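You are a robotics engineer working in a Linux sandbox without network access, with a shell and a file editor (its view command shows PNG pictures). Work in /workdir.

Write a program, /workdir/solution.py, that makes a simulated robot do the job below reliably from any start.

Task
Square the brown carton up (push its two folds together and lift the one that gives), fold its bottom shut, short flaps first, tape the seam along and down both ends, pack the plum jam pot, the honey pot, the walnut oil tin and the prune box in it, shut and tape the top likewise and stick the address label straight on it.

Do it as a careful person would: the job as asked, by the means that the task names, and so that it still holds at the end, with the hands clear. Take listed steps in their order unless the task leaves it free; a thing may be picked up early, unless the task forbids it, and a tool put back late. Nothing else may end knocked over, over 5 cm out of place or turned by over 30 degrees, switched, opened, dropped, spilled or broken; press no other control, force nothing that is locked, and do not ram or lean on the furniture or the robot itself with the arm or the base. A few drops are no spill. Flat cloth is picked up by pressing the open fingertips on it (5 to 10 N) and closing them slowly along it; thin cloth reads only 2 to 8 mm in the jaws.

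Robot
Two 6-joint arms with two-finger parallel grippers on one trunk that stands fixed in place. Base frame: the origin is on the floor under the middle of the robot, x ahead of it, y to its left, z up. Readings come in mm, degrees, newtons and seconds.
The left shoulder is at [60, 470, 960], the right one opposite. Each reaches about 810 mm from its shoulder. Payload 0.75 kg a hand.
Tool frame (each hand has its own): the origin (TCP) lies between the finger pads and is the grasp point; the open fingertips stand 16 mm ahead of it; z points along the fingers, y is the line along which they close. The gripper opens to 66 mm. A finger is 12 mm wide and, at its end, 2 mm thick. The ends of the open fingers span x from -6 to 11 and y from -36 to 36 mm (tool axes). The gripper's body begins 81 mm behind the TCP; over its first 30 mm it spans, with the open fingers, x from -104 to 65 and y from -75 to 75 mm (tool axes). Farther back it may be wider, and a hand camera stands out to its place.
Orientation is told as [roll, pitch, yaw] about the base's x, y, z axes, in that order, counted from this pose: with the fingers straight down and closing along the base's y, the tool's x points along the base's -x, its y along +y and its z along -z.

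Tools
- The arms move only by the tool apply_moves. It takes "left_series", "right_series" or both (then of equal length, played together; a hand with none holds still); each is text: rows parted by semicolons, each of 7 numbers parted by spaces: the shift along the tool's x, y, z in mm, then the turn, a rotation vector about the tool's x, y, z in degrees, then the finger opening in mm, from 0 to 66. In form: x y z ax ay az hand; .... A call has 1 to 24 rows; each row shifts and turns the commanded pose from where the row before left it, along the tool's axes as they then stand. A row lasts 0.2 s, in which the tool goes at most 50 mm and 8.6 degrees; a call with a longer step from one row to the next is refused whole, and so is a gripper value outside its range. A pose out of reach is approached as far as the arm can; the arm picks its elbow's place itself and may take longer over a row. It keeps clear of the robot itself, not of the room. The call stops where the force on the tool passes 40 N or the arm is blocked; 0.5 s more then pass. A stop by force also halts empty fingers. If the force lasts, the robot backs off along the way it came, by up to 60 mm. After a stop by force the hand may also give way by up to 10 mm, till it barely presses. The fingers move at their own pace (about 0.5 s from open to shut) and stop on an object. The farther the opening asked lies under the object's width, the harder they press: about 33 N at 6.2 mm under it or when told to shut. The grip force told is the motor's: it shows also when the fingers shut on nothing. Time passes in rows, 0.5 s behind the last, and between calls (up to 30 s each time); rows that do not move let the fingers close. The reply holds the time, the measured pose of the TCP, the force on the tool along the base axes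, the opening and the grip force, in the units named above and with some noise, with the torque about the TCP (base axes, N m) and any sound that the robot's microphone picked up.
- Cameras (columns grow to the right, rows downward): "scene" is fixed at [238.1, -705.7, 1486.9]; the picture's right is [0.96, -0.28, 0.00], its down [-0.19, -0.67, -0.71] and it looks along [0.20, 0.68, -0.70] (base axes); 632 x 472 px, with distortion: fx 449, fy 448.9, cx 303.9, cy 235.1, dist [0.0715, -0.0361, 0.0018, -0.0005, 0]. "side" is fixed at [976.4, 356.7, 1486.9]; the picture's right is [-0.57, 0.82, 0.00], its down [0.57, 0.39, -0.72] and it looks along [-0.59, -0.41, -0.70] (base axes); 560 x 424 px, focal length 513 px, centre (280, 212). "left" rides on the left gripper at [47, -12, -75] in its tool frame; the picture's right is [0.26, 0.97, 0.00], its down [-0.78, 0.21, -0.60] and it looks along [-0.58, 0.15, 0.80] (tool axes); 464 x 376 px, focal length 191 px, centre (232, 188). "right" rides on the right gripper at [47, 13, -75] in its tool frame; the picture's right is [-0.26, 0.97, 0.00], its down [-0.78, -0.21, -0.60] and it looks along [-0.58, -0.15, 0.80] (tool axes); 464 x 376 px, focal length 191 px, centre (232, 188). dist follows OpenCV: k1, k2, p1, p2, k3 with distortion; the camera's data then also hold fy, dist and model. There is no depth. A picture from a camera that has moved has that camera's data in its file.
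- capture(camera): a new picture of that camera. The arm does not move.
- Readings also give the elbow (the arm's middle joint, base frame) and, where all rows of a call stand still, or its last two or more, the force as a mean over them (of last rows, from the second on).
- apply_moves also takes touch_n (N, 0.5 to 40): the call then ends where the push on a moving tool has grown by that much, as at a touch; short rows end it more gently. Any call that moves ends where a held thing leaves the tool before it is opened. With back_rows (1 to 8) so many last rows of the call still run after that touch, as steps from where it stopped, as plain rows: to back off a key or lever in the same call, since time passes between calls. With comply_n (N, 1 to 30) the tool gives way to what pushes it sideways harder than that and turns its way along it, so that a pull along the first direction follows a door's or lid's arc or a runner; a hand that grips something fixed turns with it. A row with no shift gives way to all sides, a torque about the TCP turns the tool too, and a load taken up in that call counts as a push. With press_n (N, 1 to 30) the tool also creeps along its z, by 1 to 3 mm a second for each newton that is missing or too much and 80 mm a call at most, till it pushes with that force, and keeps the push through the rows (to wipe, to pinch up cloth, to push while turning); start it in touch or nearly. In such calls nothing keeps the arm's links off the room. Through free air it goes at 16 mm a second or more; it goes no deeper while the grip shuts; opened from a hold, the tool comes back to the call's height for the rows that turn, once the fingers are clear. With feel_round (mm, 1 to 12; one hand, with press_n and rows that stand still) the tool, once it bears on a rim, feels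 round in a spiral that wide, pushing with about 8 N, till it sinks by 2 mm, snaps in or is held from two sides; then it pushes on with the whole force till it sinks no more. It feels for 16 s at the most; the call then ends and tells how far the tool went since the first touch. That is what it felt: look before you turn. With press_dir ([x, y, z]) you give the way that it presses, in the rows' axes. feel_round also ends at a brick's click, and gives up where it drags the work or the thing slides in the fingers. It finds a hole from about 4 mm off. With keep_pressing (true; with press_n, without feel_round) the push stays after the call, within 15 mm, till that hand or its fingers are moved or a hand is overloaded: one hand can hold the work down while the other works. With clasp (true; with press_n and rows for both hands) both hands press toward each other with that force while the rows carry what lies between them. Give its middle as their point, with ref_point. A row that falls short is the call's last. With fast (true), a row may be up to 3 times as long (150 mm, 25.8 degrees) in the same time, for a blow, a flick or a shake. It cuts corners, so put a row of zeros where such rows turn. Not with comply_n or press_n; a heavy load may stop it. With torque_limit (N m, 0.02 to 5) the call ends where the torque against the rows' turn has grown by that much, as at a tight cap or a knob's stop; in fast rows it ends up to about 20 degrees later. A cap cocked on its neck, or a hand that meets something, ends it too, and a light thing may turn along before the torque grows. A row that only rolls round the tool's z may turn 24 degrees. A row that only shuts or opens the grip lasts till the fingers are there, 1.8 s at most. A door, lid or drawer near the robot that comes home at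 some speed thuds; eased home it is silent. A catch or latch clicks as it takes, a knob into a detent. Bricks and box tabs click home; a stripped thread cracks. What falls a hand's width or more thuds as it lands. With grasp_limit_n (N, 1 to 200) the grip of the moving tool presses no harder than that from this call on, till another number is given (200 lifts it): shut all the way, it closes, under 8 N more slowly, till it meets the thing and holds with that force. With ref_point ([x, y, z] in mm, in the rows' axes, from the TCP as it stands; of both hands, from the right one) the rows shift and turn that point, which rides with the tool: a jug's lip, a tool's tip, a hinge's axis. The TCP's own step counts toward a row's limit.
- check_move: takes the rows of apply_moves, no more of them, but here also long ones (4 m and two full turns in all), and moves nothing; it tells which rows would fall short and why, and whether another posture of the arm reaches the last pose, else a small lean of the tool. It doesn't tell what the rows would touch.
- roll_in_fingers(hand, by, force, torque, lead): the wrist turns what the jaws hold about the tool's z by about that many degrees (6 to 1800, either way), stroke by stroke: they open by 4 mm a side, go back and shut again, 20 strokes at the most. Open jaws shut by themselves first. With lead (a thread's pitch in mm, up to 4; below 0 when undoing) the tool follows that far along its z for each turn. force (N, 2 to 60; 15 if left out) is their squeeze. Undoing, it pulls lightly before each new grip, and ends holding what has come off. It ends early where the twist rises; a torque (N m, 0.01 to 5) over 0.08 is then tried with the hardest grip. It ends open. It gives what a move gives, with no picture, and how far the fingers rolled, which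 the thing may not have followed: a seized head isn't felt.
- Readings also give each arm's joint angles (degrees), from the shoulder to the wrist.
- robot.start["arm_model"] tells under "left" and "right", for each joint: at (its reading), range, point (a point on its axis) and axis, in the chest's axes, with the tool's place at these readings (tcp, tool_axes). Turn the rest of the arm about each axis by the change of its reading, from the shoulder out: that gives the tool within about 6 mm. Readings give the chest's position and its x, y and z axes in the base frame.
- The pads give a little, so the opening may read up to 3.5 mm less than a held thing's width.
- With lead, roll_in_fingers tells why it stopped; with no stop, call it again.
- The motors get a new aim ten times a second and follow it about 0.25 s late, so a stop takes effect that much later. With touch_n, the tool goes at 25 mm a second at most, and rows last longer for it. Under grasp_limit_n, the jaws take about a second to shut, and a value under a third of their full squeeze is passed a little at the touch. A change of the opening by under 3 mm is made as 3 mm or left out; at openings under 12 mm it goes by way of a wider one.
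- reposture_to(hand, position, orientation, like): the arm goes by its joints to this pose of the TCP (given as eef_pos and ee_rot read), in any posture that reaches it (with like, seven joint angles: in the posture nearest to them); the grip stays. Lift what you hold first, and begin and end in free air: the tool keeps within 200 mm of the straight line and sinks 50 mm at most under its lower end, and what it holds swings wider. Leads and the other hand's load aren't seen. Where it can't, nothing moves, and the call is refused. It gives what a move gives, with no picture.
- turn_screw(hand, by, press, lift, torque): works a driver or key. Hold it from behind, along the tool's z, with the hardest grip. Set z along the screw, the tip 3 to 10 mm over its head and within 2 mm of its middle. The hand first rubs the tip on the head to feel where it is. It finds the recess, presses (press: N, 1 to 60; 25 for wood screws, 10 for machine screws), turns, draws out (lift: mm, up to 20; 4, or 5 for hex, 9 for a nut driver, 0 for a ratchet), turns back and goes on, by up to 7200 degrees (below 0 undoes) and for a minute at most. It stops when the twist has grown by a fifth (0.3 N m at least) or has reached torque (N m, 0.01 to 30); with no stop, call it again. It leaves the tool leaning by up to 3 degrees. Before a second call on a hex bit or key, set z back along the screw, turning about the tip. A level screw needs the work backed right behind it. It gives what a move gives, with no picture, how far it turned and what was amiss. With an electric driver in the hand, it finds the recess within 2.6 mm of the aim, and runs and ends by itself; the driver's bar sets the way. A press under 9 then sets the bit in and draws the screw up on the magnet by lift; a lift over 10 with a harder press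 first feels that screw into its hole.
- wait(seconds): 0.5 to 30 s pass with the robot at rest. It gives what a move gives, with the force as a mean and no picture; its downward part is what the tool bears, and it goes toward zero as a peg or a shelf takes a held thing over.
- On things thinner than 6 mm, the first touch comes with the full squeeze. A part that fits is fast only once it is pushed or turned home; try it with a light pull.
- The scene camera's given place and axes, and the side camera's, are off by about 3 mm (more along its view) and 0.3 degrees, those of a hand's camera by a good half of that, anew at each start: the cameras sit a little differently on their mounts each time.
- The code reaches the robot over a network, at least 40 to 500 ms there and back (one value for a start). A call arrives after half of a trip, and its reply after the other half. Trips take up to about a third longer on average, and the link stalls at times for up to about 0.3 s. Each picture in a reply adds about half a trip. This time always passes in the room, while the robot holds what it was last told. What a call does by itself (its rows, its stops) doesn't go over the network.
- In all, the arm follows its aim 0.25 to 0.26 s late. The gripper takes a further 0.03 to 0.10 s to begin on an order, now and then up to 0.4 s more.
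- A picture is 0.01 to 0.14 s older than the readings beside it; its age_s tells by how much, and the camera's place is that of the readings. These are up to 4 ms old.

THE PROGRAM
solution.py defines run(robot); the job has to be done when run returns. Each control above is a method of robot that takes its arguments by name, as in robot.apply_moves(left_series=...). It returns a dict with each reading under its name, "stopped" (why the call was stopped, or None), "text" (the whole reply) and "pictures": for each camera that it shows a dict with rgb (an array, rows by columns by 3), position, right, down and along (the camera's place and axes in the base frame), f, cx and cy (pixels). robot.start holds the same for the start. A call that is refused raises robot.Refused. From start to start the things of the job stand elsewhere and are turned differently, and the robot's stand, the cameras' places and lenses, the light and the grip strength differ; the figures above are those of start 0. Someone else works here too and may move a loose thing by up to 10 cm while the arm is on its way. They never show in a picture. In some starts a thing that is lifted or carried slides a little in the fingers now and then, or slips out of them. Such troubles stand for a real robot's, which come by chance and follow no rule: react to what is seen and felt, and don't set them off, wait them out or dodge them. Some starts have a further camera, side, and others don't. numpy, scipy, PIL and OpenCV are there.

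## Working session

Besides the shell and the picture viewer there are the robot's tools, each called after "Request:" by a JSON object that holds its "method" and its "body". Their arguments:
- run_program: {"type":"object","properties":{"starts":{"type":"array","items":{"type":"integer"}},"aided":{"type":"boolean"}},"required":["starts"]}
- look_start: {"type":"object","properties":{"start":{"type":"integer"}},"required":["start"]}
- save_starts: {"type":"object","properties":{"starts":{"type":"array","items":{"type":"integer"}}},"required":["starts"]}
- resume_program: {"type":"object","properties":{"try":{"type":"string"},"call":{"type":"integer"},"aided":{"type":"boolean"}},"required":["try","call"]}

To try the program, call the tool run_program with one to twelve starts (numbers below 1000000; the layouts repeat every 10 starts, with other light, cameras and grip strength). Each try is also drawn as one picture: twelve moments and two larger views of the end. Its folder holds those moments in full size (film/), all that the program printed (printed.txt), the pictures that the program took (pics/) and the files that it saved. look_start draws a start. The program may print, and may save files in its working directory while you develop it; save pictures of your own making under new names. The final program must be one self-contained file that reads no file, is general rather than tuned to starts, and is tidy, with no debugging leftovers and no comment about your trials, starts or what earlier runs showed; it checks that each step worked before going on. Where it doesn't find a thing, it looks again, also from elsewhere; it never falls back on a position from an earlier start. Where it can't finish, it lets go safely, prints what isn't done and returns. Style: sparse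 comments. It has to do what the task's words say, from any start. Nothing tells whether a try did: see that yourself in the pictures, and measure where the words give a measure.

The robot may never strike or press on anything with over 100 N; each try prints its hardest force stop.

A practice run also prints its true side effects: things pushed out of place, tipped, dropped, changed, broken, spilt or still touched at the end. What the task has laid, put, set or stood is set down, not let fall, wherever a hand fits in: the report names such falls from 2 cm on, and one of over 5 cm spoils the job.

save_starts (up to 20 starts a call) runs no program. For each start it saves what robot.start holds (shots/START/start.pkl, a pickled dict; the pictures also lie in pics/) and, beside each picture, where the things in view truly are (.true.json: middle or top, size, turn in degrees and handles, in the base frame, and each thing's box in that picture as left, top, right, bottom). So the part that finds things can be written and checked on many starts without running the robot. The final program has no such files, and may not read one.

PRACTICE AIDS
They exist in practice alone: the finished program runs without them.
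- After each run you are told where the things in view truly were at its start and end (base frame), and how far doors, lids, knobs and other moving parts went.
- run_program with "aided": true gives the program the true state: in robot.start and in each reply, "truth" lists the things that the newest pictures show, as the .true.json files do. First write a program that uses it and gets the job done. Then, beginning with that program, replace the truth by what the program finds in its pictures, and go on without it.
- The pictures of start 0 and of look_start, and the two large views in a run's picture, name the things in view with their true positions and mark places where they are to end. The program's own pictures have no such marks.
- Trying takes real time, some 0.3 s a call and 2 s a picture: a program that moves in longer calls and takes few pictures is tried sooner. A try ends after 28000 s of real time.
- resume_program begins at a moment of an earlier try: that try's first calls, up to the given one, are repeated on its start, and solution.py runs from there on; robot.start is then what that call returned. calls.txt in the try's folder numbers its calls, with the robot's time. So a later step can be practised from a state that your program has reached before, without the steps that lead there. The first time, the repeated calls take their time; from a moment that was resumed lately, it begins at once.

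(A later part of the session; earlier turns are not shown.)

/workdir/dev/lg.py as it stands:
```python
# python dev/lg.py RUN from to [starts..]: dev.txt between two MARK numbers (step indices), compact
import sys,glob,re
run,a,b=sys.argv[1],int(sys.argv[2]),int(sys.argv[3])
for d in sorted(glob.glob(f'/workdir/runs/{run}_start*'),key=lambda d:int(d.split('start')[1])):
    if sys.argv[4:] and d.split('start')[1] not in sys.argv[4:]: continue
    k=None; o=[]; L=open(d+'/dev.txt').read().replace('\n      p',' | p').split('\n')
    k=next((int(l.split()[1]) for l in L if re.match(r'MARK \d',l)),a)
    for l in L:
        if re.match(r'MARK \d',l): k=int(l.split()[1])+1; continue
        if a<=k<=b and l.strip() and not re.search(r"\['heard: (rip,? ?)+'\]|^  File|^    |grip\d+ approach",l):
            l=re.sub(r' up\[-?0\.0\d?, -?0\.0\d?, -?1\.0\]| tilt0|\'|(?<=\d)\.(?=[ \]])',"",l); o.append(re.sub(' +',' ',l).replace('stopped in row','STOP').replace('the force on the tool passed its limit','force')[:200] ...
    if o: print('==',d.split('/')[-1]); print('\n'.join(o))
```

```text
truly, parts that move: brown carton back bottom flap turns from 90 (shut) to 0 (open) degrees: 0 at the start, -90.7 to 90.3 on the way, 90 at the end; brown carton back wall turns from 90 (shut) to 0 (open) degrees: 178 at the start, 45 to 178 on the way, 92.6 at the end; brown carton right bottom flap turns from 90 (shut) to 0 (open) degrees: -0 at the start, -20.9 to 113 on the way, 89.7 at the end; brown carton right wall turns from 90 (shut) to 0 (open) degrees: 2 at the start, 2 to 135 on the way, 87.4 at the end; brown carton front bottom flap turns from 90 (shut) to 0 (open) degrees: 0 at the start, -71.6 to 90.3 on the way, 90 at the end; brown carton left bottom flap turns from 90 (shut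) to 0 (open) degrees: 0 at the start, 0 to 108.8 on the way, 89.7 at the end; brown carton back top flap turns from 90 (shut) to 0 (open) degrees: 0 at the start, -74.8 to 1.7 on the way, -36.5 at the end; brown carton left wall turns from 90 (shut) to 0 (open) degrees: 2 at the start, 2 to 135 on the way, 87.4 at the end
FAILED pack the goods at 583: KeyError('walnut oil tin')

start 66: the program ran to its end; ended at 1130 s after 887 calls; force stops 0; side effects: none; picture: runs/088_start66/film.png
truly, at the start (base frame, mm): brown carton middle [437.0, 58.0, 742.0], turned -84.0 degrees; plum jam pot middle [438.0, 317.0, 771.0], turned -175.0 degrees; brown carton inside top [392.0, 54.0, 818.0], turned -84.0 degrees; honey pot middle [326.0, 291.0, 771.0], turned -158.0 degrees; walnut oil tin middle [502.0, 234.0, 770.0], turned -131.0 degrees; prune box middle [528.0, 382.0, 760.0], turned 49.0 degrees; address label middle [413.0, -366.0, 815.0], turned -73.0 degrees; brown carton back bottom flap middle [364.0, -100.0, 751.0], turned to 0.0 degrees (shut 90.0, open 0.0); brown carton right bottom flap middle [372.0, -135.0, 744.0], turned to -0.0 degrees (shut 90.0, open 0.0); brown carton front bottom flap middle [348.0, 49.0, 742.0], turned to 0.0 degrees (shut 90.0, open 0.0); brown carton left bottom flap middle [348.0, 84.0, 748.0], turned to 0.0 degrees (shut 90.0, open 0.0); brown carton back wall middle [453.0, -91.0, 751.0], turned to 178.0 degrees (shut 90.0, open 0.0); brown carton left wall middle [433.0, 93.0, 748.0], turned to 2.0 degrees (shut 90.0, open 0.0); brown carton right wall middle [457.0, -126.0, 744.0], turned to 2.0 degrees (shut 90.0, open 0.0); brown carton left top flap middle [517.0, 102.0, 748.0], turned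 to 0.0 degrees (shut 90.0, open 0.0); brown carton back top flap middle [541.0, -81.0, 751.0], turned to 0.0 degrees (shut 90.0, open 0.0)
truly, at the end (base frame, mm): brown carton middle [457.0, -21.0, 792.0], turned -130.0 degrees; address label middle [419.0, 5.0, 845.0], turned -41.0 degrees; brown carton right top flap middle [348.0, -28.0, 839.0], turned to 90.0 degrees (shut 90.0, open 0.0); brown carton back top flap middle [365.0, 49.0, 843.0], turned to 90.0 degrees (shut 90.0, open 0.0); brown carton left top flap middle [446.0, 82.0, 839.0], turned to 90.0 degrees (shut 90.0, open 0.0); brown carton right wall middle [324.0, -58.0, 792.0], turned to 87.4 degrees (shut 90.0, open 0.0); brown carton front top flap middle [428.0, 4.0, 843.0], turned to 90.3 degrees (shut 90.0, open 0.0); brown carton back wall middle [336.0, 74.0, 792.0], turned to 92.6 degrees (shut 90.0, open 0.0); brown carton left wall middle [469.0, 112.0, 792.0], turned to 87.4 degrees (shut 90.0, open 0.0); label feeder middle [438.0, -358.0, 777.0], turned -72.0 degrees; red tape gun middle [676.0, 229.0, 769.0], turned -87.0 degrees
truly, parts that move: brown carton back bottom flap turns from 90 (shut) to 0 (open) degrees: 0 at the start, -92.1 to 90.3 on the way, 90 at the end; brown carton right bottom flap turns from 90 (shut) to 0 (open) degrees: -0 at the start, -20.8 to 113.9 on the way, 89.7 at the end; brown carton front bottom flap turns from 90 (shut) to 0 (open) degrees: 0 at the start, -72.4 to 90.3 on the way, 90 at the end; brown carton left bottom flap turns from 90 (shut) to 0 (open) degrees: 0 at the start, 0 to 112.9 on the way, 89.7 at the end; brown carton back wall turns from 90 (shut) to 0 (open) degrees: 178 at the start, 45 to 178 on the way, 92.6 at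 the end; brown carton left wall turns from 90 (shut) to 0 (open) degrees: 2 at the start, 2 to 135 on the way, 87.4 at the end; brown carton right wall turns from 90 (shut) to 0 (open) degrees: 2 at the start, 2 to 135 on the way, 87.4 at the end; brown carton left top flap turns from 90 (shut) to 0 (open) degrees: 0 at the start, -74 to 113.8 on the way, 90 at the end
all done

start 67: the program ran to its end; ended at 736 s after 557 calls; force stops 0; side effects: none; picture: runs/088_start67/film.png
truly, at the start (base frame, mm): brown carton middle [475.0, -4.0, 742.0], turned -83.0 degrees; plum jam pot middle [358.0, 233.0, 771.0], turned -127.0 degrees; brown carton inside top [431.0, -9.0, 818.0], turned -83.0 degrees; honey pot middle [412.0, 340.0, 771.0], turned 138.0 degrees; walnut oil tin middle [478.0, 235.0, 770.0], turned -14.0 degrees; prune box middle [559.0, 338.0, 760.0], turned -125.0 degrees; address label middle [496.0, -357.0, 815.0], turned -87.0 degrees; brown carton front bottom flap middle [387.0, -15.0, 742.0], turned to 0.0 degrees (shut 90.0, open 0.0); brown carton left bottom flap middle [386.0, 21.0, 748.0], turned to 0.0 degrees (shut 90.0, open 0.0); brown carton back bottom flap middle [404.0, -163.0, 751.0], turned to 0.0 degrees (shut 90.0, open 0.0); brown carton left wall middle [471.0, 31.0, 748.0], turned to 2.0 degrees (shut 90.0, open 0.0); brown carton right bottom flap middle [413.0, -198.0, 744.0], turned to -0.0 degrees (shut 90.0, open 0.0); brown carton left top flap middle [555.0, 41.0, 748.0], turned to 0.0 degrees (shut 90.0, open 0.0); brown carton back wall middle [493.0, -153.0, 751.0], turned to 178.0 degrees (shut 90.0, open 0.0); brown carton right wall middle [497.0, -188.0, 744.0], turned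 to 2.0 degrees (shut 90.0, open 0.0); brown carton front top flap middle [563.0, 7.0, 742.0], turned to 0.0 degrees (shut 90.0, open 0.0)
truly, at the end (base frame, mm): brown carton middle [449.0, -15.0, 792.0], turned -130.0 degrees; plum jam pot middle [427.0, 11.0, 774.0], turned -127.0 degrees; brown carton inside top [390.0, 34.0, 748.0], turned -130.0 degrees; honey pot middle [405.0, 248.0, 771.0], turned 127.0 degrees; walnut oil tin middle [465.0, 233.0, 770.0], turned -16.0 degrees; prune box middle [553.0, 340.0, 760.0], turned -126.0 degrees; address label middle [496.0, -357.0, 815.0], turned -87.0 degrees; brown carton left top flap middle [473.0, 136.0, 870.0], turned to -36.3 degrees (shut 90.0, open 0.0); brown carton back top flap middle [309.0, 94.0, 873.0], turned to -38.0 degrees (shut 90.0, open 0.0); brown carton front top flap middle [468.0, -31.0, 872.0], turned to -39.8 degrees (shut 90.0, open 0.0); brown carton left wall middle [459.0, 118.0, 792.0], turned to 87.7 degrees (shut 90.0, open 0.0); brown carton right top flap middle [303.0, -72.0, 870.0], turned to -36.6 degrees (shut 90.0, open 0.0); brown carton back wall middle [327.0, 79.0, 792.0], turned to 92.3 degrees (shut 90.0, open 0.0); label feeder middle [522.0, -356.0, 777.0], turned -87.0 degrees; brown carton left bottom flap middle [436.0, 88.0, 745.0], turned to 89.7 degrees (shut 90.0, open 0.0); red tape gun middle [666.0, 223.0, 769.0], turned -85.0 degrees
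truly, parts that move: brown carton front bottom flap turns from 90 (shut) to 0 (open) degrees: 0 at the start, -72.7 to 90.3 on the way, 90.1 at the end; brown carton left bottom flap turns from 90 (shut) to 0 (open) degrees: 0 at the start, 0 to 111.2 on the way, 89.7 at the end; brown carton back bottom flap turns from 90 (shut) to 0 (open) degrees: 0 at the start, -95 to 90.3 on the way, 90 at the end; brown carton left wall turns from 90 (shut) to 0 (open) degrees: 2 at the start, 2 to 135 on the way, 87.7 at the end; brown carton right bottom flap turns from 90 (shut) to 0 (open) degrees: -0 at the start, -20.4 to 113.8 on the way, 89.7 at the end; brown carton left top flap turns from 90 (shut) to 0 (open) degrees: 0 at the start, -74.4 to 0 on the way, -36.3 at the end; brown carton back wall turns from 90 (shut) to 0 (open) degrees: 178 at the start, 45 to 178 on the way, 92.3 at the end; brown carton right wall turns from 90 (shut) to 0 (open) degrees: 2 at the start, 2 to 135 on the way, 87.7 at the end
FAILED pack the goods at 549: KeyError('honey pot')

start 68: the program ran to its end; ended at 549 s after 346 calls; force stops 0; side effects: none; picture: runs/088_start68/film.png
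truly, at the start (base frame, mm): brown carton middle [411.0, 33.0, 742.0], turned -90.0 degrees; plum jam pot middle [374.0, 249.0, 771.0], turned 139.0 degrees; brown carton inside top [367.0, 33.0, 818.0], turned -90.0 degrees; honey pot middle [379.0, 347.0, 771.0], turned -51.0 degrees; walnut oil tin middle [469.0, 249.0, 770.0], turned 35.0 degrees; prune box middle [576.0, 292.0, 760.0], turned 17.0 degrees; address label middle [518.0, -339.0, 815.0], turned -107.0 degrees; brown carton back bottom flap middle [323.0, -117.0, 751.0], turned to 0.0 degrees (shut 90.0, open 0.0); brown carton front bottom flap middle [323.0, 33.0, 742.0], turned to 0.0 degrees (shut 90.0, open 0.0); brown carton back wall middle [412.0, -116.0, 751.0], turned to 178.0 degrees (shut 90.0, open 0.0); brown carton left bottom flap middle [326.0, 68.0, 748.0], turned to 0.0 degrees (shut 90.0, open 0.0); brown carton left wall middle [411.0, 69.0, 748.0], turned to 2.0 degrees (shut 90.0, open 0.0); brown carton back top flap middle [501.0, -116.0, 751.0], turned to 0.0 degrees (shut 90.0, open 0.0); brown carton left top flap middle [496.0, 69.0, 748.0], turned to 0.0 degrees (shut 90.0, open 0.0); red tape gun middle [703.0, 218.0, 769.0], turned -93.0 degrees; brown carton front top flap middle [500.0, 34.0, 742.0], turned to 0.0 degrees (shut 90.0, open 0.0)
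truly, at the end (base frame, mm): brown carton middle [316.0, 98.0, 866.0], turned -132.0 degrees; plum jam pot middle [374.0, 249.0, 771.0], turned 139.0 degrees; brown carton inside top [372.0, 46.0, 911.0], turned -132.0 degrees; honey pot middle [379.0, 347.0, 771.0], turned -51.0 degrees; walnut oil tin middle [469.0, 249.0, 770.0], turned 35.0 degrees; prune box middle [576.0, 292.0, 760.0], turned 17.0 degrees; address label middle [518.0, -339.0, 815.0], turned -107.0 degrees; brown carton back bottom flap middle [405.0, 11.0, 941.0], turned to 50.8 degrees (shut 90.0, open 0.0); brown carton front bottom flap middle [338.0, 77.0, 940.0], turned to 52.5 degrees (shut 90.0, open 0.0); brown carton left bottom flap middle [420.0, 100.0, 914.0], turned to 88.2 degrees (shut 90.0, open 0.0); brown carton right bottom flap middle [322.0, -10.0, 914.0], turned to 88.1 degrees (shut 90.0, open 0.0); brown carton back wall middle [427.0, -9.0, 866.0], turned to 91.5 degrees (shut 90.0, open 0.0); brown carton left wall middle [447.0, 127.0, 866.0], turned to 88.5 degrees (shut 90.0, open 0.0); brown carton right wall middle [296.0, -38.0, 866.0], turned to 88.5 degrees (shut 90.0, open 0.0); brown carton back top flap middle [427.0, -9.0, 778.0], turned to -0.1 degrees (shut 90.0, open 0.0); brown carton left top flap middle [447.0, 127.0, 782.0], turned to -0.8 degrees (shut 90.0, open 0.0)
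truly, parts that move: brown carton back bottom flap turns from 90 (shut) to 0 (open) degrees: 0 at the start, -94.3 to 90.3 on the way, 50.8 at the end; brown carton front bottom flap turns from 90 (shut) to 0 (open) degrees: 0 at the start, -71.5 to 90.3 on the way, 52.5 at the end; brown carton back wall turns from 90 (shut) to 0 (open) degrees: 178 at the start, 45 to 178 on the way, 91.5 at the end; brown carton left bottom flap turns from 90 (shut) to 0 (open) degrees: 0 at the start, 0 to 110.9 on the way, 88.2 at the end; brown carton left wall turns from 90 (shut) to 0 (open) degrees: 2 at the start, 2 to 135 on the way, 88.5 at the end; brown carton back top flap turns from 90 (shut) to 0 (open) degrees: 0 at the start, -2.9 to 2.4 on the way, -0.1 at the end; brown carton left top flap turns from 90 (shut) to 0 (open) degrees: 0 at the start, -2.8 to 0 on the way, -0.8 at the end; brown carton front top flap turns from 90 (shut) to 0 (open) degrees: 0 at the start, -2.4 to 3.4 on the way, 2.6 at the end
FAILED tape the bottom at 338: Failure('the left hand cannot reach so far')

start 69: the program ran to its end; ended at 817 s after 556 calls; force stops 0; side effects: none; picture: runs/088_start69/film.png
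truly, at the start (base frame, mm): brown carton middle [444.0, 6.0, 742.0], turned -82.0 degrees; plum jam pot middle [325.0, 234.0, 771.0], turned 32.0 degrees; brown carton inside top [400.0, 0.0, 818.0], turned -82.0 degrees; honey pot middle [423.0, 269.0, 771.0], turned -94.0 degrees; walnut oil tin middle [532.0, 248.0, 770.0], turned 94.0 degrees; prune box middle [423.0, 367.0, 760.0], turned -140.0 degrees; address label middle [530.0, -350.0, 815.0], turned -100.0 degrees; brown carton front bottom flap middle [356.0, -7.0, 742.0], turned to 0.0 degrees (shut 90.0, open 0.0); brown carton back bottom flap middle [378.0, -155.0, 751.0], turned to 0.0 degrees (shut 90.0, open 0.0); brown carton left bottom flap middle [355.0, 29.0, 748.0], turned to 0.0 degrees (shut 90.0, open 0.0); brown carton left wall middle [439.0, 41.0, 748.0], turned to 2.0 degrees (shut 90.0, open 0.0); brown carton back wall middle [466.0, -142.0, 751.0], turned to 178.0 degrees (shut 90.0, open 0.0); brown carton front top flap middle [532.0, 19.0, 742.0], turned to 0.0 degrees (shut 90.0, open 0.0); brown carton left top flap middle [523.0, 53.0, 748.0], turned to 0.0 degrees (shut 90.0, open 0.0); brown carton back top flap middle [554.0, -129.0, 751.0], turned to 0.0 degrees (shut 90.0, open 0.0); label feeder middle [556.0, -354.0, 777.0], turned -100.0 degrees
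truly, at the end (base frame, mm): brown carton middle [461.0, -8.0, 792.0], turned -128.0 degrees; plum jam pot middle [432.0, 10.0, 774.0], turned 92.0 degrees; brown carton inside top [401.0, 39.0, 748.0], turned -128.0 degrees; honey pot middle [441.0, 202.0, 771.0], turned -100.0 degrees; walnut oil tin middle [532.0, 248.0, 770.0], turned 94.0 degrees; prune box middle [423.0, 367.0, 760.0], turned -140.0 degrees; address label middle [530.0, -350.0, 815.0], turned -100.0 degrees; brown carton left top flap middle [481.0, 144.0, 869.0], turned to -37.9 degrees (shut 90.0, open 0.0); brown carton back top flap middle [318.0, 95.0, 874.0], turned to -36.4 degrees (shut 90.0, open 0.0); brown carton left wall middle [467.0, 125.0, 792.0], turned to 87.5 degrees (shut 90.0, open 0.0); brown carton front top flap middle [480.0, -23.0, 872.0], turned to -39.6 degrees (shut 90.0, open 0.0); brown carton right top flap middle [316.0, -71.0, 869.0], turned to -39.0 degrees (shut 90.0, open 0.0); brown carton back wall middle [336.0, 81.0, 792.0], turned to 92.5 degrees (shut 90.0, open 0.0); brown carton left bottom flap middle [445.0, 94.0, 745.0], turned to 89.7 degrees (shut 90.0, open 0.0); red tape gun middle [669.0, 214.0, 769.0], turned -83.0 degrees; brown carton back bottom flap middle [366.0, 58.0, 742.0], turned to 90.0 degrees (shut 90.0, open 0.0)
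truly, parts that move: brown carton front bottom flap turns from 90 (shut) to 0 (open) degrees: 0 at the start, -72.6 to 90.3 on the way, 90 at the end; brown carton back bottom flap turns from 90 (shut) to 0 (open) degrees: 0 at the start, -93.3 to 90.3 on the way, 90 at the end; brown carton left bottom flap turns from 90 (shut) to 0 (open) degrees: 0 at the start, 0 to 110.1 on the way, 89.7 at the end; brown carton left wall turns from 90 (shut) to 0 (open) degrees: 2 at the start, 2 to 135 on the way, 87.5 at the end; brown carton back wall turns from 90 (shut) to 0 (open) degrees: 178 at the start, 45 to 178 on the way, 92.5 at the end; brown carton front top flap turns from 90 (shut) to 0 (open) degrees: 0 at the start, -79.4 to 3 on the way, -39.6 at the end; brown carton left top flap turns from 90 (shut) to 0 (open) degrees: 0 at the start, -76.5 to 0 on the way, -37.9 at the end; brown carton back top flap turns from 90 (shut) to 0 (open) degrees: 0 at the start, -73.8 to 2.7 on the way, -36.4 at the end
FAILED pack the goods at 548: KeyError('honey pot')

start 70: the program ran to its end; ended at 2017 s after 1182 calls; force stops 0; side effects: none; picture: runs/088_start70/film.png
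truly, at the start (base frame, mm): brown carton middle [469.0, 26.0, 742.0], turned -91.0 degrees; plum jam pot middle [469.0, 216.0, 771.0], turned -115.0 degrees; brown carton inside top [424.0, 26.0, 818.0], turned -91.0 degrees; honey pot middle [355.0, 342.0, 771.0], turned 12.0 degrees; walnut oil tin middle [372.0, 255.0, 770.0], turned -86.0 degrees; prune box middle [448.0, 350.0, 760.0], turned 174.0 degrees; address label middle [397.0, -390.0, 815.0], turned -80.0 degrees; brown carton back bottom flap middle [378.0, -123.0, 751.0], turned to 0.0 degrees (shut 90.0, open 0.0); brown carton front bottom flap middle [380.0, 27.0, 742.0], turned to 0.0 degrees (shut 90.0, open 0.0); brown carton left bottom flap middle [384.0, 62.0, 748.0], turned to 0.0 degrees (shut 90.0, open 0.0); brown carton back wall middle [467.0, -124.0, 751.0], turned to 178.0 degrees (shut 90.0, open 0.0); brown carton left wall middle [469.0, 61.0, 748.0], turned to 2.0 degrees (shut 90.0, open 0.0); brown carton back top flap middle [556.0, -125.0, 751.0], turned to 0.0 degrees (shut 90.0, open 0.0); brown carton front top flap middle [558.0, 25.0, 742.0], turned to 0.0 degrees (shut 90.0, open 0.0); brown carton left top flap middle [554.0, 60.0, 748.0], turned to 0.0 degrees (shut 90.0, open 0.0); red tape gun middle [702.0, 214.0, 769.0], turned -85.0 degrees
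truly, at the end (base frame, mm): brown carton middle [392.0, 0.0, 792.0], turned -144.0 degrees; address label middle [397.0, -390.0, 815.0], turned -80.0 degrees; brown carton front top flap middle [369.0, 31.0, 843.0], turned to 90.3 degrees (shut 90.0, open 0.0); brown carton left top flap middle [405.0, 102.0, 839.0], turned to 90.0 degrees (shut 90.0, open 0.0); brown carton back top flap middle [319.0, 90.0, 843.0], turned to 90.3 degrees (shut 90.0, open 0.0); brown carton right top flap middle [283.0, 19.0, 839.0], turned to 90.0 degrees (shut 90.0, open 0.0); brown carton left wall middle [435.0, 126.0, 792.0], turned to 87.4 degrees (shut 90.0, open 0.0); brown carton back wall middle [297.0, 121.0, 792.0], turned to 92.6 degrees (shut 90.0, open 0.0); brown carton right wall middle [253.0, -5.0, 792.0], turned to 87.4 degrees (shut 90.0, open 0.0); red tape gun middle [718.0, 210.0, 769.0], turned -89.0 degrees; leaflet middle [747.0, -174.0, 873.0], turned -92.0 degrees
truly, parts that move: brown carton back bottom flap turns from 90 (shut) to 0 (open) degrees: 0 at the start, -93.8 to 90.3 on the way, 90 at the end; brown carton front bottom flap turns from 90 (shut) to 0 (open) degrees: 0 at the start, -72.5 to 90.3 on the way, 90 at the end; brown carton left bottom flap turns from 90 (shut) to 0 (open) degrees: 0 at the start, 0 to 111.4 on the way, 89.7 at the end; brown carton back wall turns from 90 (shut) to 0 (open) degrees: 178 at the start, 45 to 178 on the way, 92.6 at the end; brown carton left wall turns from 90 (shut) to 0 (open) degrees: 2 at the start, 2 to 135 on the way, 87.4 at the end; brown carton back top flap turns from 90 (shut) to 0 (open) degrees: 0 at the start, -46.3 to 90.3 on the way, 90.3 at the end; brown carton front top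 flap turns from 90 (shut) to 0 (open) degrees: 0 at the start, -72.7 to 90.3 on the way, 90.3 at the end; brown carton left top flap turns from 90 (shut) to 0 (open) degrees: 0 at the start, -75.6 to 113.8 on the way, 90 at the end
FAILED tape the top at 1174: Failure('the left hand cannot reach so far')

start 72: the program ran to its end; ended at 635 s after 449 calls; force stops 1, the hardest at 40 N; side effects: pk carton is still touched; picture: runs/088_start72/film.png
truly, at the start (base frame, mm): brown carton middle [473.0, 35.0, 742.0], turned -90.0 degrees; plum jam pot middle [564.0, 254.0, 771.0], turned 180.0 degrees; brown carton inside top [428.0, 35.0, 818.0], turned -90.0 degrees; honey pot middle [377.0, 349.0, 771.0], turned -55.0 degrees; walnut oil tin middle [460.0, 241.0, 770.0], turned -15.0 degrees; prune box middle [555.0, 368.0, 760.0], turned 44.0 degrees; address label middle [410.0, -340.0, 815.0], turned -90.0 degrees; brown carton left bottom flap middle [388.0, 70.0, 748.0], turned to 0.0 degrees (shut 90.0, open 0.0); brown carton back bottom flap middle [384.0, -115.0, 751.0], turned to 0.0 degrees (shut 90.0, open 0.0); brown carton front bottom flap middle [384.0, 35.0, 742.0], turned to 0.0 degrees (shut 90.0, open 0.0); brown carton left wall middle [473.0, 70.0, 748.0], turned to 2.0 degrees (shut 90.0, open 0.0); brown carton right bottom flap middle [388.0, -150.0, 744.0], turned to -0.0 degrees (shut 90.0, open 0.0); brown carton back wall middle [473.0, -115.0, 751.0], turned to 178.0 degrees (shut 90.0, open 0.0); brown carton left top flap middle [558.0, 70.0, 748.0], turned to 0.0 degrees (shut 90.0, open 0.0); brown carton right wall middle [473.0, -150.0, 744.0], turned to 2.0 degrees (shut 90.0, open 0.0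); red tape gun middle [677.0, 211.0, 769.0], turned -90.0 degrees
truly, at the end (base frame, mm): brown carton middle [204.0, 180.0, 839.0], turned -75.0 degrees; plum jam pot middle [564.0, 254.0, 771.0], turned 180.0 degrees; brown carton inside top [263.0, 200.0, 902.0], turned -75.0 degrees; honey pot middle [377.0, 349.0, 771.0], turned -55.0 degrees; walnut oil tin middle [460.0, 241.0, 770.0], turned -15.0 degrees; prune box middle [555.0, 368.0, 760.0], turned 44.0 degrees; address label middle [410.0, -340.0, 815.0], turned -90.0 degrees; brown carton right wall middle [304.0, 91.0, 867.0], turned to 88.9 degrees (shut 90.0, open 0.0); brown carton back bottom flap middle [311.0, 214.0, 959.0], turned to 21.2 degrees (shut 90.0, open 0.0); brown carton right bottom flap middle [281.0, 128.0, 913.0], turned to 84.8 degrees (shut 90.0, open 0.0); brown carton front bottom flap middle [206.0, 187.0, 922.0], turned to 40.6 degrees (shut 90.0, open 0.0); brown carton right top flap middle [327.0, 91.0, 785.0], turned to -0.1 degrees (shut 90.0, open 0.0); brown carton back wall middle [347.0, 218.0, 879.0], turned to 91.1 degrees (shut 90.0, open 0.0); brown carton left bottom flap middle [243.0, 270.0, 901.0], turned to 87.1 degrees (shut 90.0, open 0.0); brown carton front top flap middle [229.0, 180.0, 754.0], turned to 1.1 degrees (shut 90.0, open 0.0); label feeder middle [436.0, -340.0, 777.0], turned -90.0 degrees
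truly, parts that move: brown carton left bottom flap turns from 90 (shut) to 0 (open) degrees: 0 at the start, 0 to 110.8 on the way, 87.1 at the end; brown carton back bottom flap turns from 90 (shut) to 0 (open) degrees: 0 at the start, -93.9 to 70.9 on the way, 21.2 at the end; brown carton front bottom flap turns from 90 (shut) to 0 (open) degrees: 0 at the start, -71.8 to 76.1 on the way, 40.6 at the end; brown carton left wall turns from 90 (shut) to 0 (open) degrees: 2 at the start, 2 to 135 on the way, 88.9 at the end; brown carton right bottom flap turns from 90 (shut) to 0 (open) degrees: -0 at the start, -21.5 to 111.4 on the way, 84.8 at the end; brown carton back wall turns from 90 (shut) to 0 (open) degrees: 178 at the start, 45 to 178 on the way, 91.1 at the end; brown carton left top flap turns from 90 (shut) to 0 (open) degrees: 0 at the start, -1.4 to 0 on the way, 0 at the end; brown carton right wall turns from 90 (shut) to 0 (open) degrees: 2 at the start, 2 to 135 on the way, 88.9 at the end
FAILED tape the bottom at 441: Failure('the carton is not to be seen')
```

```bash
cd /workdir
python dev/lg.py 088 5 5 61 63 65 67 69 | cut -c1-190; grep -h -A8 FAILED runs/088_start6[17]/dev.txt | cut -c1-150; grep -h MOVED runs/088_start*/dev.txt | cut -c1-150 | head -40
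```

```text
== 088_start61
L461 spread:56 q0.65 n136 err[-0.9, 1.1, 0.1] yaw0.1 sh-0.2 worst3 | p[397 30.4 792.4] az51.2 sh88 fb=90 bb=90 lb=90 rb=90
L476 spread:61 q0.69 n155 err[-0.5, 0.9, 0.1] yaw0.0 sh0.2 worst2 | p[395.9 33.2 792.4] az51.6 sh88 fb=90 bb=90 lt=-36 lb=90 rt=-36 rb=90
L485 spread:56 q0.59 n130 err[-0.2, 0.8, 0.2] yaw0.3 sh0.7 worst3 | p[396 33.2 792.3] az51.6 sh88 fb=90 bb=90 lt=-36 lb=90 rt=-36 rb=90
L500 spread:61 q0.58 n118 err[1.0, 1.4, 0.2] yaw0.1 sh1.1 worst5 | p[391.5 34.9 792.3] az51.5 sh88 ft=-40 fb=90 bt=-38 bb=90 lt=-36 lb=90 rt=-36 rb=90
MARK - pack 501
S505 close_in:131 plum jam pot [364.9 395 740 ] -0 err[0.6, 0.8, 0.0] yaw0.0
 grip511 pack:55 l w50.6
 >> 513 STOP 16 (left hand): the held thing left the tool; the comma [heard: thud]
FALSE518 pack [plum jam pot]
MARK - pack 518
FAILED pack the goods at 518: KeyError(plum jam pot) File "/workdir/src/a_geometry.py", line 26, in persist
 MOVED 519 plum jam pot [363.0, 393.0, 771.0] [364.0, 178.0, 765.0] 90
== 088_start63
L466 spread:56 q0.52 n99 err[-1.5, -0.4, 0.1] yaw-0.1 sh0.2 worst3 | p[396.6 29.7 792.4] az50.8 sh88 fb=90 bb=90 lb=90 rb=90
L481 spread:61 q0.55 n89 err[-0.7, -0.3, 0.2] yaw0.3 sh0.3 worst2 | p[391.8 25.2 792.3] az50.9 sh88 fb=90 bb=90 lt=-37 lb=90 rt=-37 rb=90
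L490 spread:56 q0.46 n114 err[-0.8, -2.0, 0.2] yaw0.5 sh0.5 worst4 | p[391.9 25.1 792.3] az50.9 sh88 fb=90 bb=90 lt=-37 lb=90 rt=-37 rb=90
L505 spread:61 q0.54 n146 err[-0.8, -1.2, 0.1] yaw0.4 sh0.8 worst4 | p[391.8 23.5 792.4] az50.5 sh88 ft=-37 fb=90 bt=-37 bb=90 lt=-37 lb=90 rt=-37 rb=90
MARK - pack 506
S510 close_in:131 plum jam pot [412.5 250.3 740 ] 0 err[-0.3, -0.2, 0.0] yaw0.0
 grip516 pack:55 l w51.1
L522 lower_in:32 q0.55 n192 err[-1.3, -0.7, 0.1] yaw0.3 sh0.4 worst2 | p[391.9 23.4 792.4] az50.6 sh88 ft=-37 fb=90 bt=-37 bb=90 lt=-37 lb=90 rt=-37 rb=90
 MOVED 532 plum jam pot [426.0, 3.0, 946.0] [425.0, 5.0, 774.0] 0
L535 pack:70 q0.55 n184 err[-1.7, -0.5, 0.1] yaw0.1 sh0.1 worst3 | p[391.8 23.4 792.4] az50.6 sh88 ft=-37 fb=90 bt=-37 bb=90 lt=-37 lb=90 rt=-37 rb=90
MARK - pack 536
S540 close_in:131 honey pot [391.4 359.4 740 ] 0 err[0.3, -0.4, 0.0] yaw0.0
 grip546 pack:55 l w50.6
 >> 548 STOP 6 (left hand): the held thing left the tool; the comman []
FALSE553 pack [honey pot]
MARK - pack 553
FAILED pack the goods at 553: KeyError(honey pot) File "/workdir/src/a_geometry.py", line 26, in persist
 MOVED 554 honey pot [384.0, 364.0, 771.0] [332.0, 377.0, 771.0] 0
== 088_start65
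L466 spread:56 q0.69 n146 err[-1.5, 0.4, 0.1] yaw-0.3 sh-0.1 worst3 | p[395.8 28.7 792.4] az50.6 sh87 fb=90 bb=90 lb=90 rb=90
L481 spread:61 q0.70 n162 err[-1.7, 0.3, 0.2] yaw-0.1 sh0.5 worst4 | p[391.6 24.9 792.3] az50.4 sh87 fb=90 bb=90 lt=-38 lb=90 rt=-37 rb=90
L490 spread:56 q0.62 n140 err[-1.4, -0.3, 0.2] yaw0.1 sh0.2 worst5 | p[391.7 24.9 792.3] az50.4 sh87 fb=90 bb=90 lt=-38 lb=90 rt=-37 rb=90
L505 spread:61 q0.59 n151 err[-1.0, 0.2, 0.2] yaw-0.0 sh-0.2 worst5 | p[390.7 25.1 792.3] az50.5 sh87 ft=-38 fb=90 bt=-36 bb=90 lt=-38 lb=90 rt=-37 rb=90
MARK - pack 506
S510 close_in:131 plum jam pot [411 237.8 740 ] 0 err[0.2, -0.8, 0.0] yaw0.0
 grip516 pack:55 l w51.2
L522 lower_in:32 q0.65 n183 err[-1.1, -0.5, 0.2] yaw-0.3 sh-0.5 worst4 | p[390.6 25.1 792.3] az50.5 sh87 ft=-38 fb=90 bt=-36 bb=90 lt=-38 lb=90 rt=-37 rb=90
 MOVED 532 plum jam pot [434.0, -1.0, 949.0] [431.0, 1.0, 774.0] 0
L535 pack:70 q0.62 n170 err[-1.2, -0.1, 0.2] yaw-0.3 sh-0.8 worst4 | p[390.6 25.1 792.3] az50.5 sh87 ft=-38 fb=90 bt=-36 bb=90 lt=-38 lb=90 rt=-37 rb=90
MARK - pack 536
S540 close_in:131 honey pot [353.5 328.1 740 ] 0 err[0.2, -0.2, 0.0] yaw0.0
 grip546 pack:55 l w51.2
L552 lower_in:32 q0.63 n193 err[-0.6, -0.1, 0.2] yaw-0.3 sh-0.8 worst4 | p[390.7 25.2 792.3] az50.5 sh87 ft=-38 fb=90 bt=-36 bb=90 lt=-38 lb=90 rt=-37 rb=90
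 MOVED 562 honey pot [369.0, 53.0, 948.0] [365.0, 58.0, 774.0] 0
L565 pack:70 q0.62 n177 err[-0.2, -0.2, 0.2] yaw-0.3 sh-0.6 worst6 | p[390.7 25.2 792.3] az50.5 sh87 ft=-38 fb=90 bt=-36 bb=90 lt=-38 lb=90 rt=-37 rb=90
MARK - pack 566
S570 close_in:131 walnut oil tin [546.2 285.5 740 ] -13 err[-0.3, -0.8, 0.0] yaw0.0
 grip576 pack:55 l w39.4
 >> 578 STOP 9 (left hand): the held thing left the tool; the comman []
FALSE583 pack [walnut oil tin]
MARK - pack 583
FAILED pack the goods at 583: KeyError(walnut oil tin) File "/workdir/src/a_geometry.py", line 26, in persist
 MOVED 584 walnut oil tin [554.0, 285.0, 770.0] [525.0, 256.0, 760.0] 90
== 088_start67
L467 spread:56 q0.64 n119 err[-1.1, -0.1, 0.1] yaw-0.3 sh-0.8 worst3 | p[395 30.5 792.4] az50.0 sh88 fb=90 bb=90 lb=90 rb=90
L482 spread:61 q0.65 n128 err[-0.8, 0.6, 0.0] yaw-0.2 sh0.1 worst2 | p[393.9 31 792.5] az50.5 sh88 fb=90 bb=90 lt=-36 lb=90 rt=-37 rb=90
L491 spread:56 q0.52 n97 err[-0.8, -1.2, 0.2] yaw-0.2 sh-0.2 worst3 | p[393.9 31.1 792.3] az50.4 sh88 fb=90 bb=90 lt=-36 lb=90 rt=-37 rb=90
L506 spread:61 q0.53 n117 err[0.4, -1.5, 0.2] yaw-0.1 sh0.5 worst4 | p[391.4 32.5 792.3] az50.1 sh88 ft=-40 fb=90 bt=-38 bb=90 lt=-36 lb=90 rt=-37 rb=90
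MARK - pack 507
S511 close_in:131 plum jam pot [362.3 233.8 740 ] -0 err[0.2, 0.2, 0.0] yaw0.0
 grip517 pack:55 l w52.7
L523 lower_in:32 q0.55 n189 err[0.1, -1.1, 0.2] yaw0.1 sh0.7 worst4 | p[391.4 32.5 792.3] az50.1 sh88 ft=-40 fb=90 bt=-38 bb=90 lt=-36 lb=90 rt=-37 rb=90
 MOVED 533 plum jam pot [428.0, 9.0, 944.0] [427.0, 11.0, 774.0] 0
L536 pack:70 q0.55 n180 err[-0.4, -1.2, 0.2] yaw0.1 sh0.8 worst6 | p[391.4 32.5 792.3] az50.1 sh88 ft=-40 fb=90 bt=-38 bb=90 lt=-36 lb=90 rt=-37 rb=90
MARK - pack 537
S541 close_in:131 honey pot [415.4 340.1 740 ] 0 err[-0.9, -0.4, 0.0] yaw0.0
 grip547 pack:55 l w0.0
FALSE549 pack [honey pot]
MARK - pack 549
FAILED pack the goods at 549: KeyError(honey pot) File "/workdir/src/a_geometry.py", line 26, in persist
 MOVED 550 honey pot [412.0, 340.0, 771.0] [405.0, 248.0, 771.0] 0
== 088_start69
L466 spread:56 q0.48 n89 err[-0.8, 0.6, 0.1] yaw-0.0 sh0.2 worst2 | p[399.6 28.8 792.4] az50.6 sh87 fb=90 bb=90 lb=90 rb=90
L481 spread:61 q0.50 n96 err[-0.6, -0.2, 0.2] yaw-0.3 sh0.0 worst2 | p[397.9 27.6 792.3] az51.3 sh87 fb=90 bb=90 lt=-38 lb=90 rt=-39 rb=90
L490 spread:56 q0.46 n97 err[-0.7, -0.5, 0.2] yaw0.2 sh0.7 worst2 | p[397.9 27.7 792.3] az51.2 sh87 fb=90 bb=90 lt=-38 lb=90 rt=-39 rb=90
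L505 spread:61 q0.58 n125 err[-0.5, 0.4, 0.2] yaw0.2 sh0.7 worst2 | p[394.9 28.9 792.3] az51.3 sh88 ft=-40 fb=90 bt=-36 bb=90 lt=-38 lb=90 rt=-39 rb=90
MARK - pack 506
S510 close_in:131 plum jam pot [324.1 227.9 740 ] -0 err[-0.4, 0.5, 0.0] yaw0.0
 grip516 pack:55 l w52.9
L522 lower_in:32 q0.58 n177 err[-0.7, 0.7, 0.2] yaw0.2 sh0.4 worst2 | p[394.9 28.9 792.3] az51.3 sh88 ft=-40 fb=90 bt=-36 bb=90 lt=-38 lb=90 rt=-39 rb=90
 MOVED 532 plum jam pot [437.0, 15.0, 947.0] [432.0, 10.0, 774.0] 0
L535 pack:70 q0.58 n171 err[-1.0, 0.4, 0.2] yaw0.2 sh0.3 worst2 | p[394.9 28.9 792.3] az51.3 sh88 ft=-40 fb=90 bt=-36 bb=90 lt=-38 lb=90 rt=-39 rb=90
MARK - pack 536
S540 close_in:131 honey pot [422.5 261 740 ] 0 err[-0.4, 0.1, 0.0] yaw0.0
 grip546 pack:55 l w0.0
FALSE548 pack [honey pot]
MARK - pack 548
FAILED pack the goods at 548: KeyError(honey pot) File "/workdir/src/a_geometry.py", line 26, in persist
 MOVED 549 honey pot [423.0, 269.0, 771.0] [441.0, 202.0, 771.0] 0
FAILED pack the goods at 518: KeyError('plum jam pot')   File "/workdir/src/a_geometry.py", line 26, in persist
    require(any(attempt() for _ in range(tries)), complaint)
            ~~~^^^^^^^^^^^^^^^^^^^^^^^^^^^^^^^^^
  File "/workdir/src/a_geometry.py", line 26, in <genexpr>
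    require(any(attempt() for _ in range(tries)), complaint)
                ~~~~~~~^^
  File "/workdir/src/k_pack.py", line 78, in <lambda>
    persist(lambda: self.pack(name), f'the {name} does not stay in the hand')
                    ~~~~~~~~~^^^^^^
--
FAILED pack the goods at 549: KeyError('honey pot')   File "/workdir/src/a_geometry.py", line 26, in persist
    require(any(attempt() for _ in range(tries)), complaint)
            ~~~^^^^^^^^^^^^^^^^^^^^^^^^^^^^^^^^^
  File "/workdir/src/a_geometry.py", line 26, in <genexpr>
    require(any(attempt() for _ in range(tries)), complaint)
                ~~~~~~~^^
  File "/workdir/src/k_pack.py", line 78, in <lambda>
    persist(lambda: self.pack(name), f'the {name} does not stay in the hand')
                    ~~~~~~~~~^^^^^^
   MOVED 444 plum jam pot [469.0, 216.0, 771.0] [472.0, 212.0, 775.0] 9
   MOVED 456 plum jam pot [472.0, 211.0, 775.0] [459.0, 218.0, 771.0] 0
   MOVED 590 plum jam pot [426.0, 5.0, 953.0] [429.0, 3.0, 774.0] 0
   MOVED 620 honey pot [361.0, 62.0, 957.0] [362.0, 67.0, 775.0] 0
   MOVED 653 walnut oil tin [441.0, 81.0, 955.0] [440.0, 85.0, 777.0] 0
   MOVED 683 prune box [352.0, -16.0, 946.0] [352.0, -16.0, 767.0] 0
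   MOVED 934 address label [416.0, 13.0, 938.0] [414.0, 14.0, 845.0] 0
   MOVED 519 plum jam pot [363.0, 393.0, 771.0] [364.0, 178.0, 765.0] 90
   MOVED 530 plum jam pot [427.0, 7.0, 947.0] [427.0, 4.0, 774.0] 0
   MOVED 560 honey pot [360.0, 58.0, 949.0] [357.0, 57.0, 774.0] 0
   MOVED 591 walnut oil tin [436.0, 82.0, 947.0] [434.0, 84.0, 777.0] 0
   MOVED 622 prune box [355.0, -22.0, 937.0] [350.0, -22.0, 767.0] 0
   MOVED 866 address label [419.0, 5.0, 931.0] [417.0, 7.0, 845.0] 0
   MOVED 453 walnut oil tin [505.0, 248.0, 770.0] [508.0, 256.0, 770.0] 0
   MOVED 532 plum jam pot [426.0, 3.0, 946.0] [425.0, 5.0, 774.0] 0
   MOVED 554 honey pot [384.0, 364.0, 771.0] [332.0, 377.0, 771.0] 0
   MOVED 532 plum jam pot [434.0, -1.0, 949.0] [431.0, 1.0, 774.0] 0
   MOVED 562 honey pot [369.0, 53.0, 948.0] [365.0, 58.0, 774.0] 0
   MOVED 584 walnut oil tin [554.0, 285.0, 770.0] [525.0, 256.0, 760.0] 90
   MOVED 454 walnut oil tin [501.0, 231.0, 773.0] [491.0, 240.0, 770.0] 0
   MOVED 513 plum jam pot [438.0, 317.0, 771.0] [413.0, 254.0, 771.0] 0
   MOVED 538 plum jam pot [434.0, 5.0, 948.0] [433.0, 0.0, 775.0] 0
   MOVED 568 honey pot [369.0, 56.0, 950.0] [369.0, 59.0, 774.0] 0
   MOVED 603 walnut oil tin [444.0, 80.0, 945.0] [442.0, 81.0, 777.0] 0
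   MOVED 634 prune box [358.0, -20.0, 936.0] [357.0, -19.0, 767.0] 0
   MOVED 878 address label [416.0, 8.0, 931.0] [419.0, 5.0, 845.0] 0
   MOVED 452 walnut oil tin [477.0, 233.0, 772.0] [465.0, 233.0, 770.0] 0
   MOVED 533 plum jam pot [428.0, 9.0, 944.0] [427.0, 11.0, 774.0] 0
   MOVED 550 honey pot [412.0, 340.0, 771.0] [405.0, 248.0, 771.0] 0
   MOVED 532 plum jam pot [437.0, 15.0, 947.0] [432.0, 10.0, 774.0] 0
   MOVED 549 honey pot [423.0, 269.0, 771.0] [441.0, 202.0, 771.0] 0
   MOVED 456 plum jam pot [467.0, 217.0, 771.0] [453.0, 223.0, 771.0] 0
   MOVED 600 plum jam pot [383.0, 20.0, 965.0] [381.0, 14.0, 775.0] 0
   MOVED 684 honey pot [327.0, 87.0, 968.0] [330.0, 85.0, 775.0] 0
   MOVED 771 walnut oil tin [406.0, 97.0, 965.0] [404.0, 95.0, 777.0] 0
   MOVED 855 prune box [304.0, 9.0, 957.0] [305.0, 9.0, 767.0] 0
   MOVED 916 plum jam pot [380.0, 13.0, 775.0] [371.0, 18.0, 775.0] 0
   MOVED 916 honey pot [330.0, 85.0, 774.0] [328.0, 95.0, 774.0] 0
   MOVED 916 prune box [305.0, 9.0, 767.0] [296.0, 20.0, 767.0] 0
   MOVED 1174 red tape gun [693.0, 220.0, 769.0] [718.0, 210.0, 769.0] 0
```

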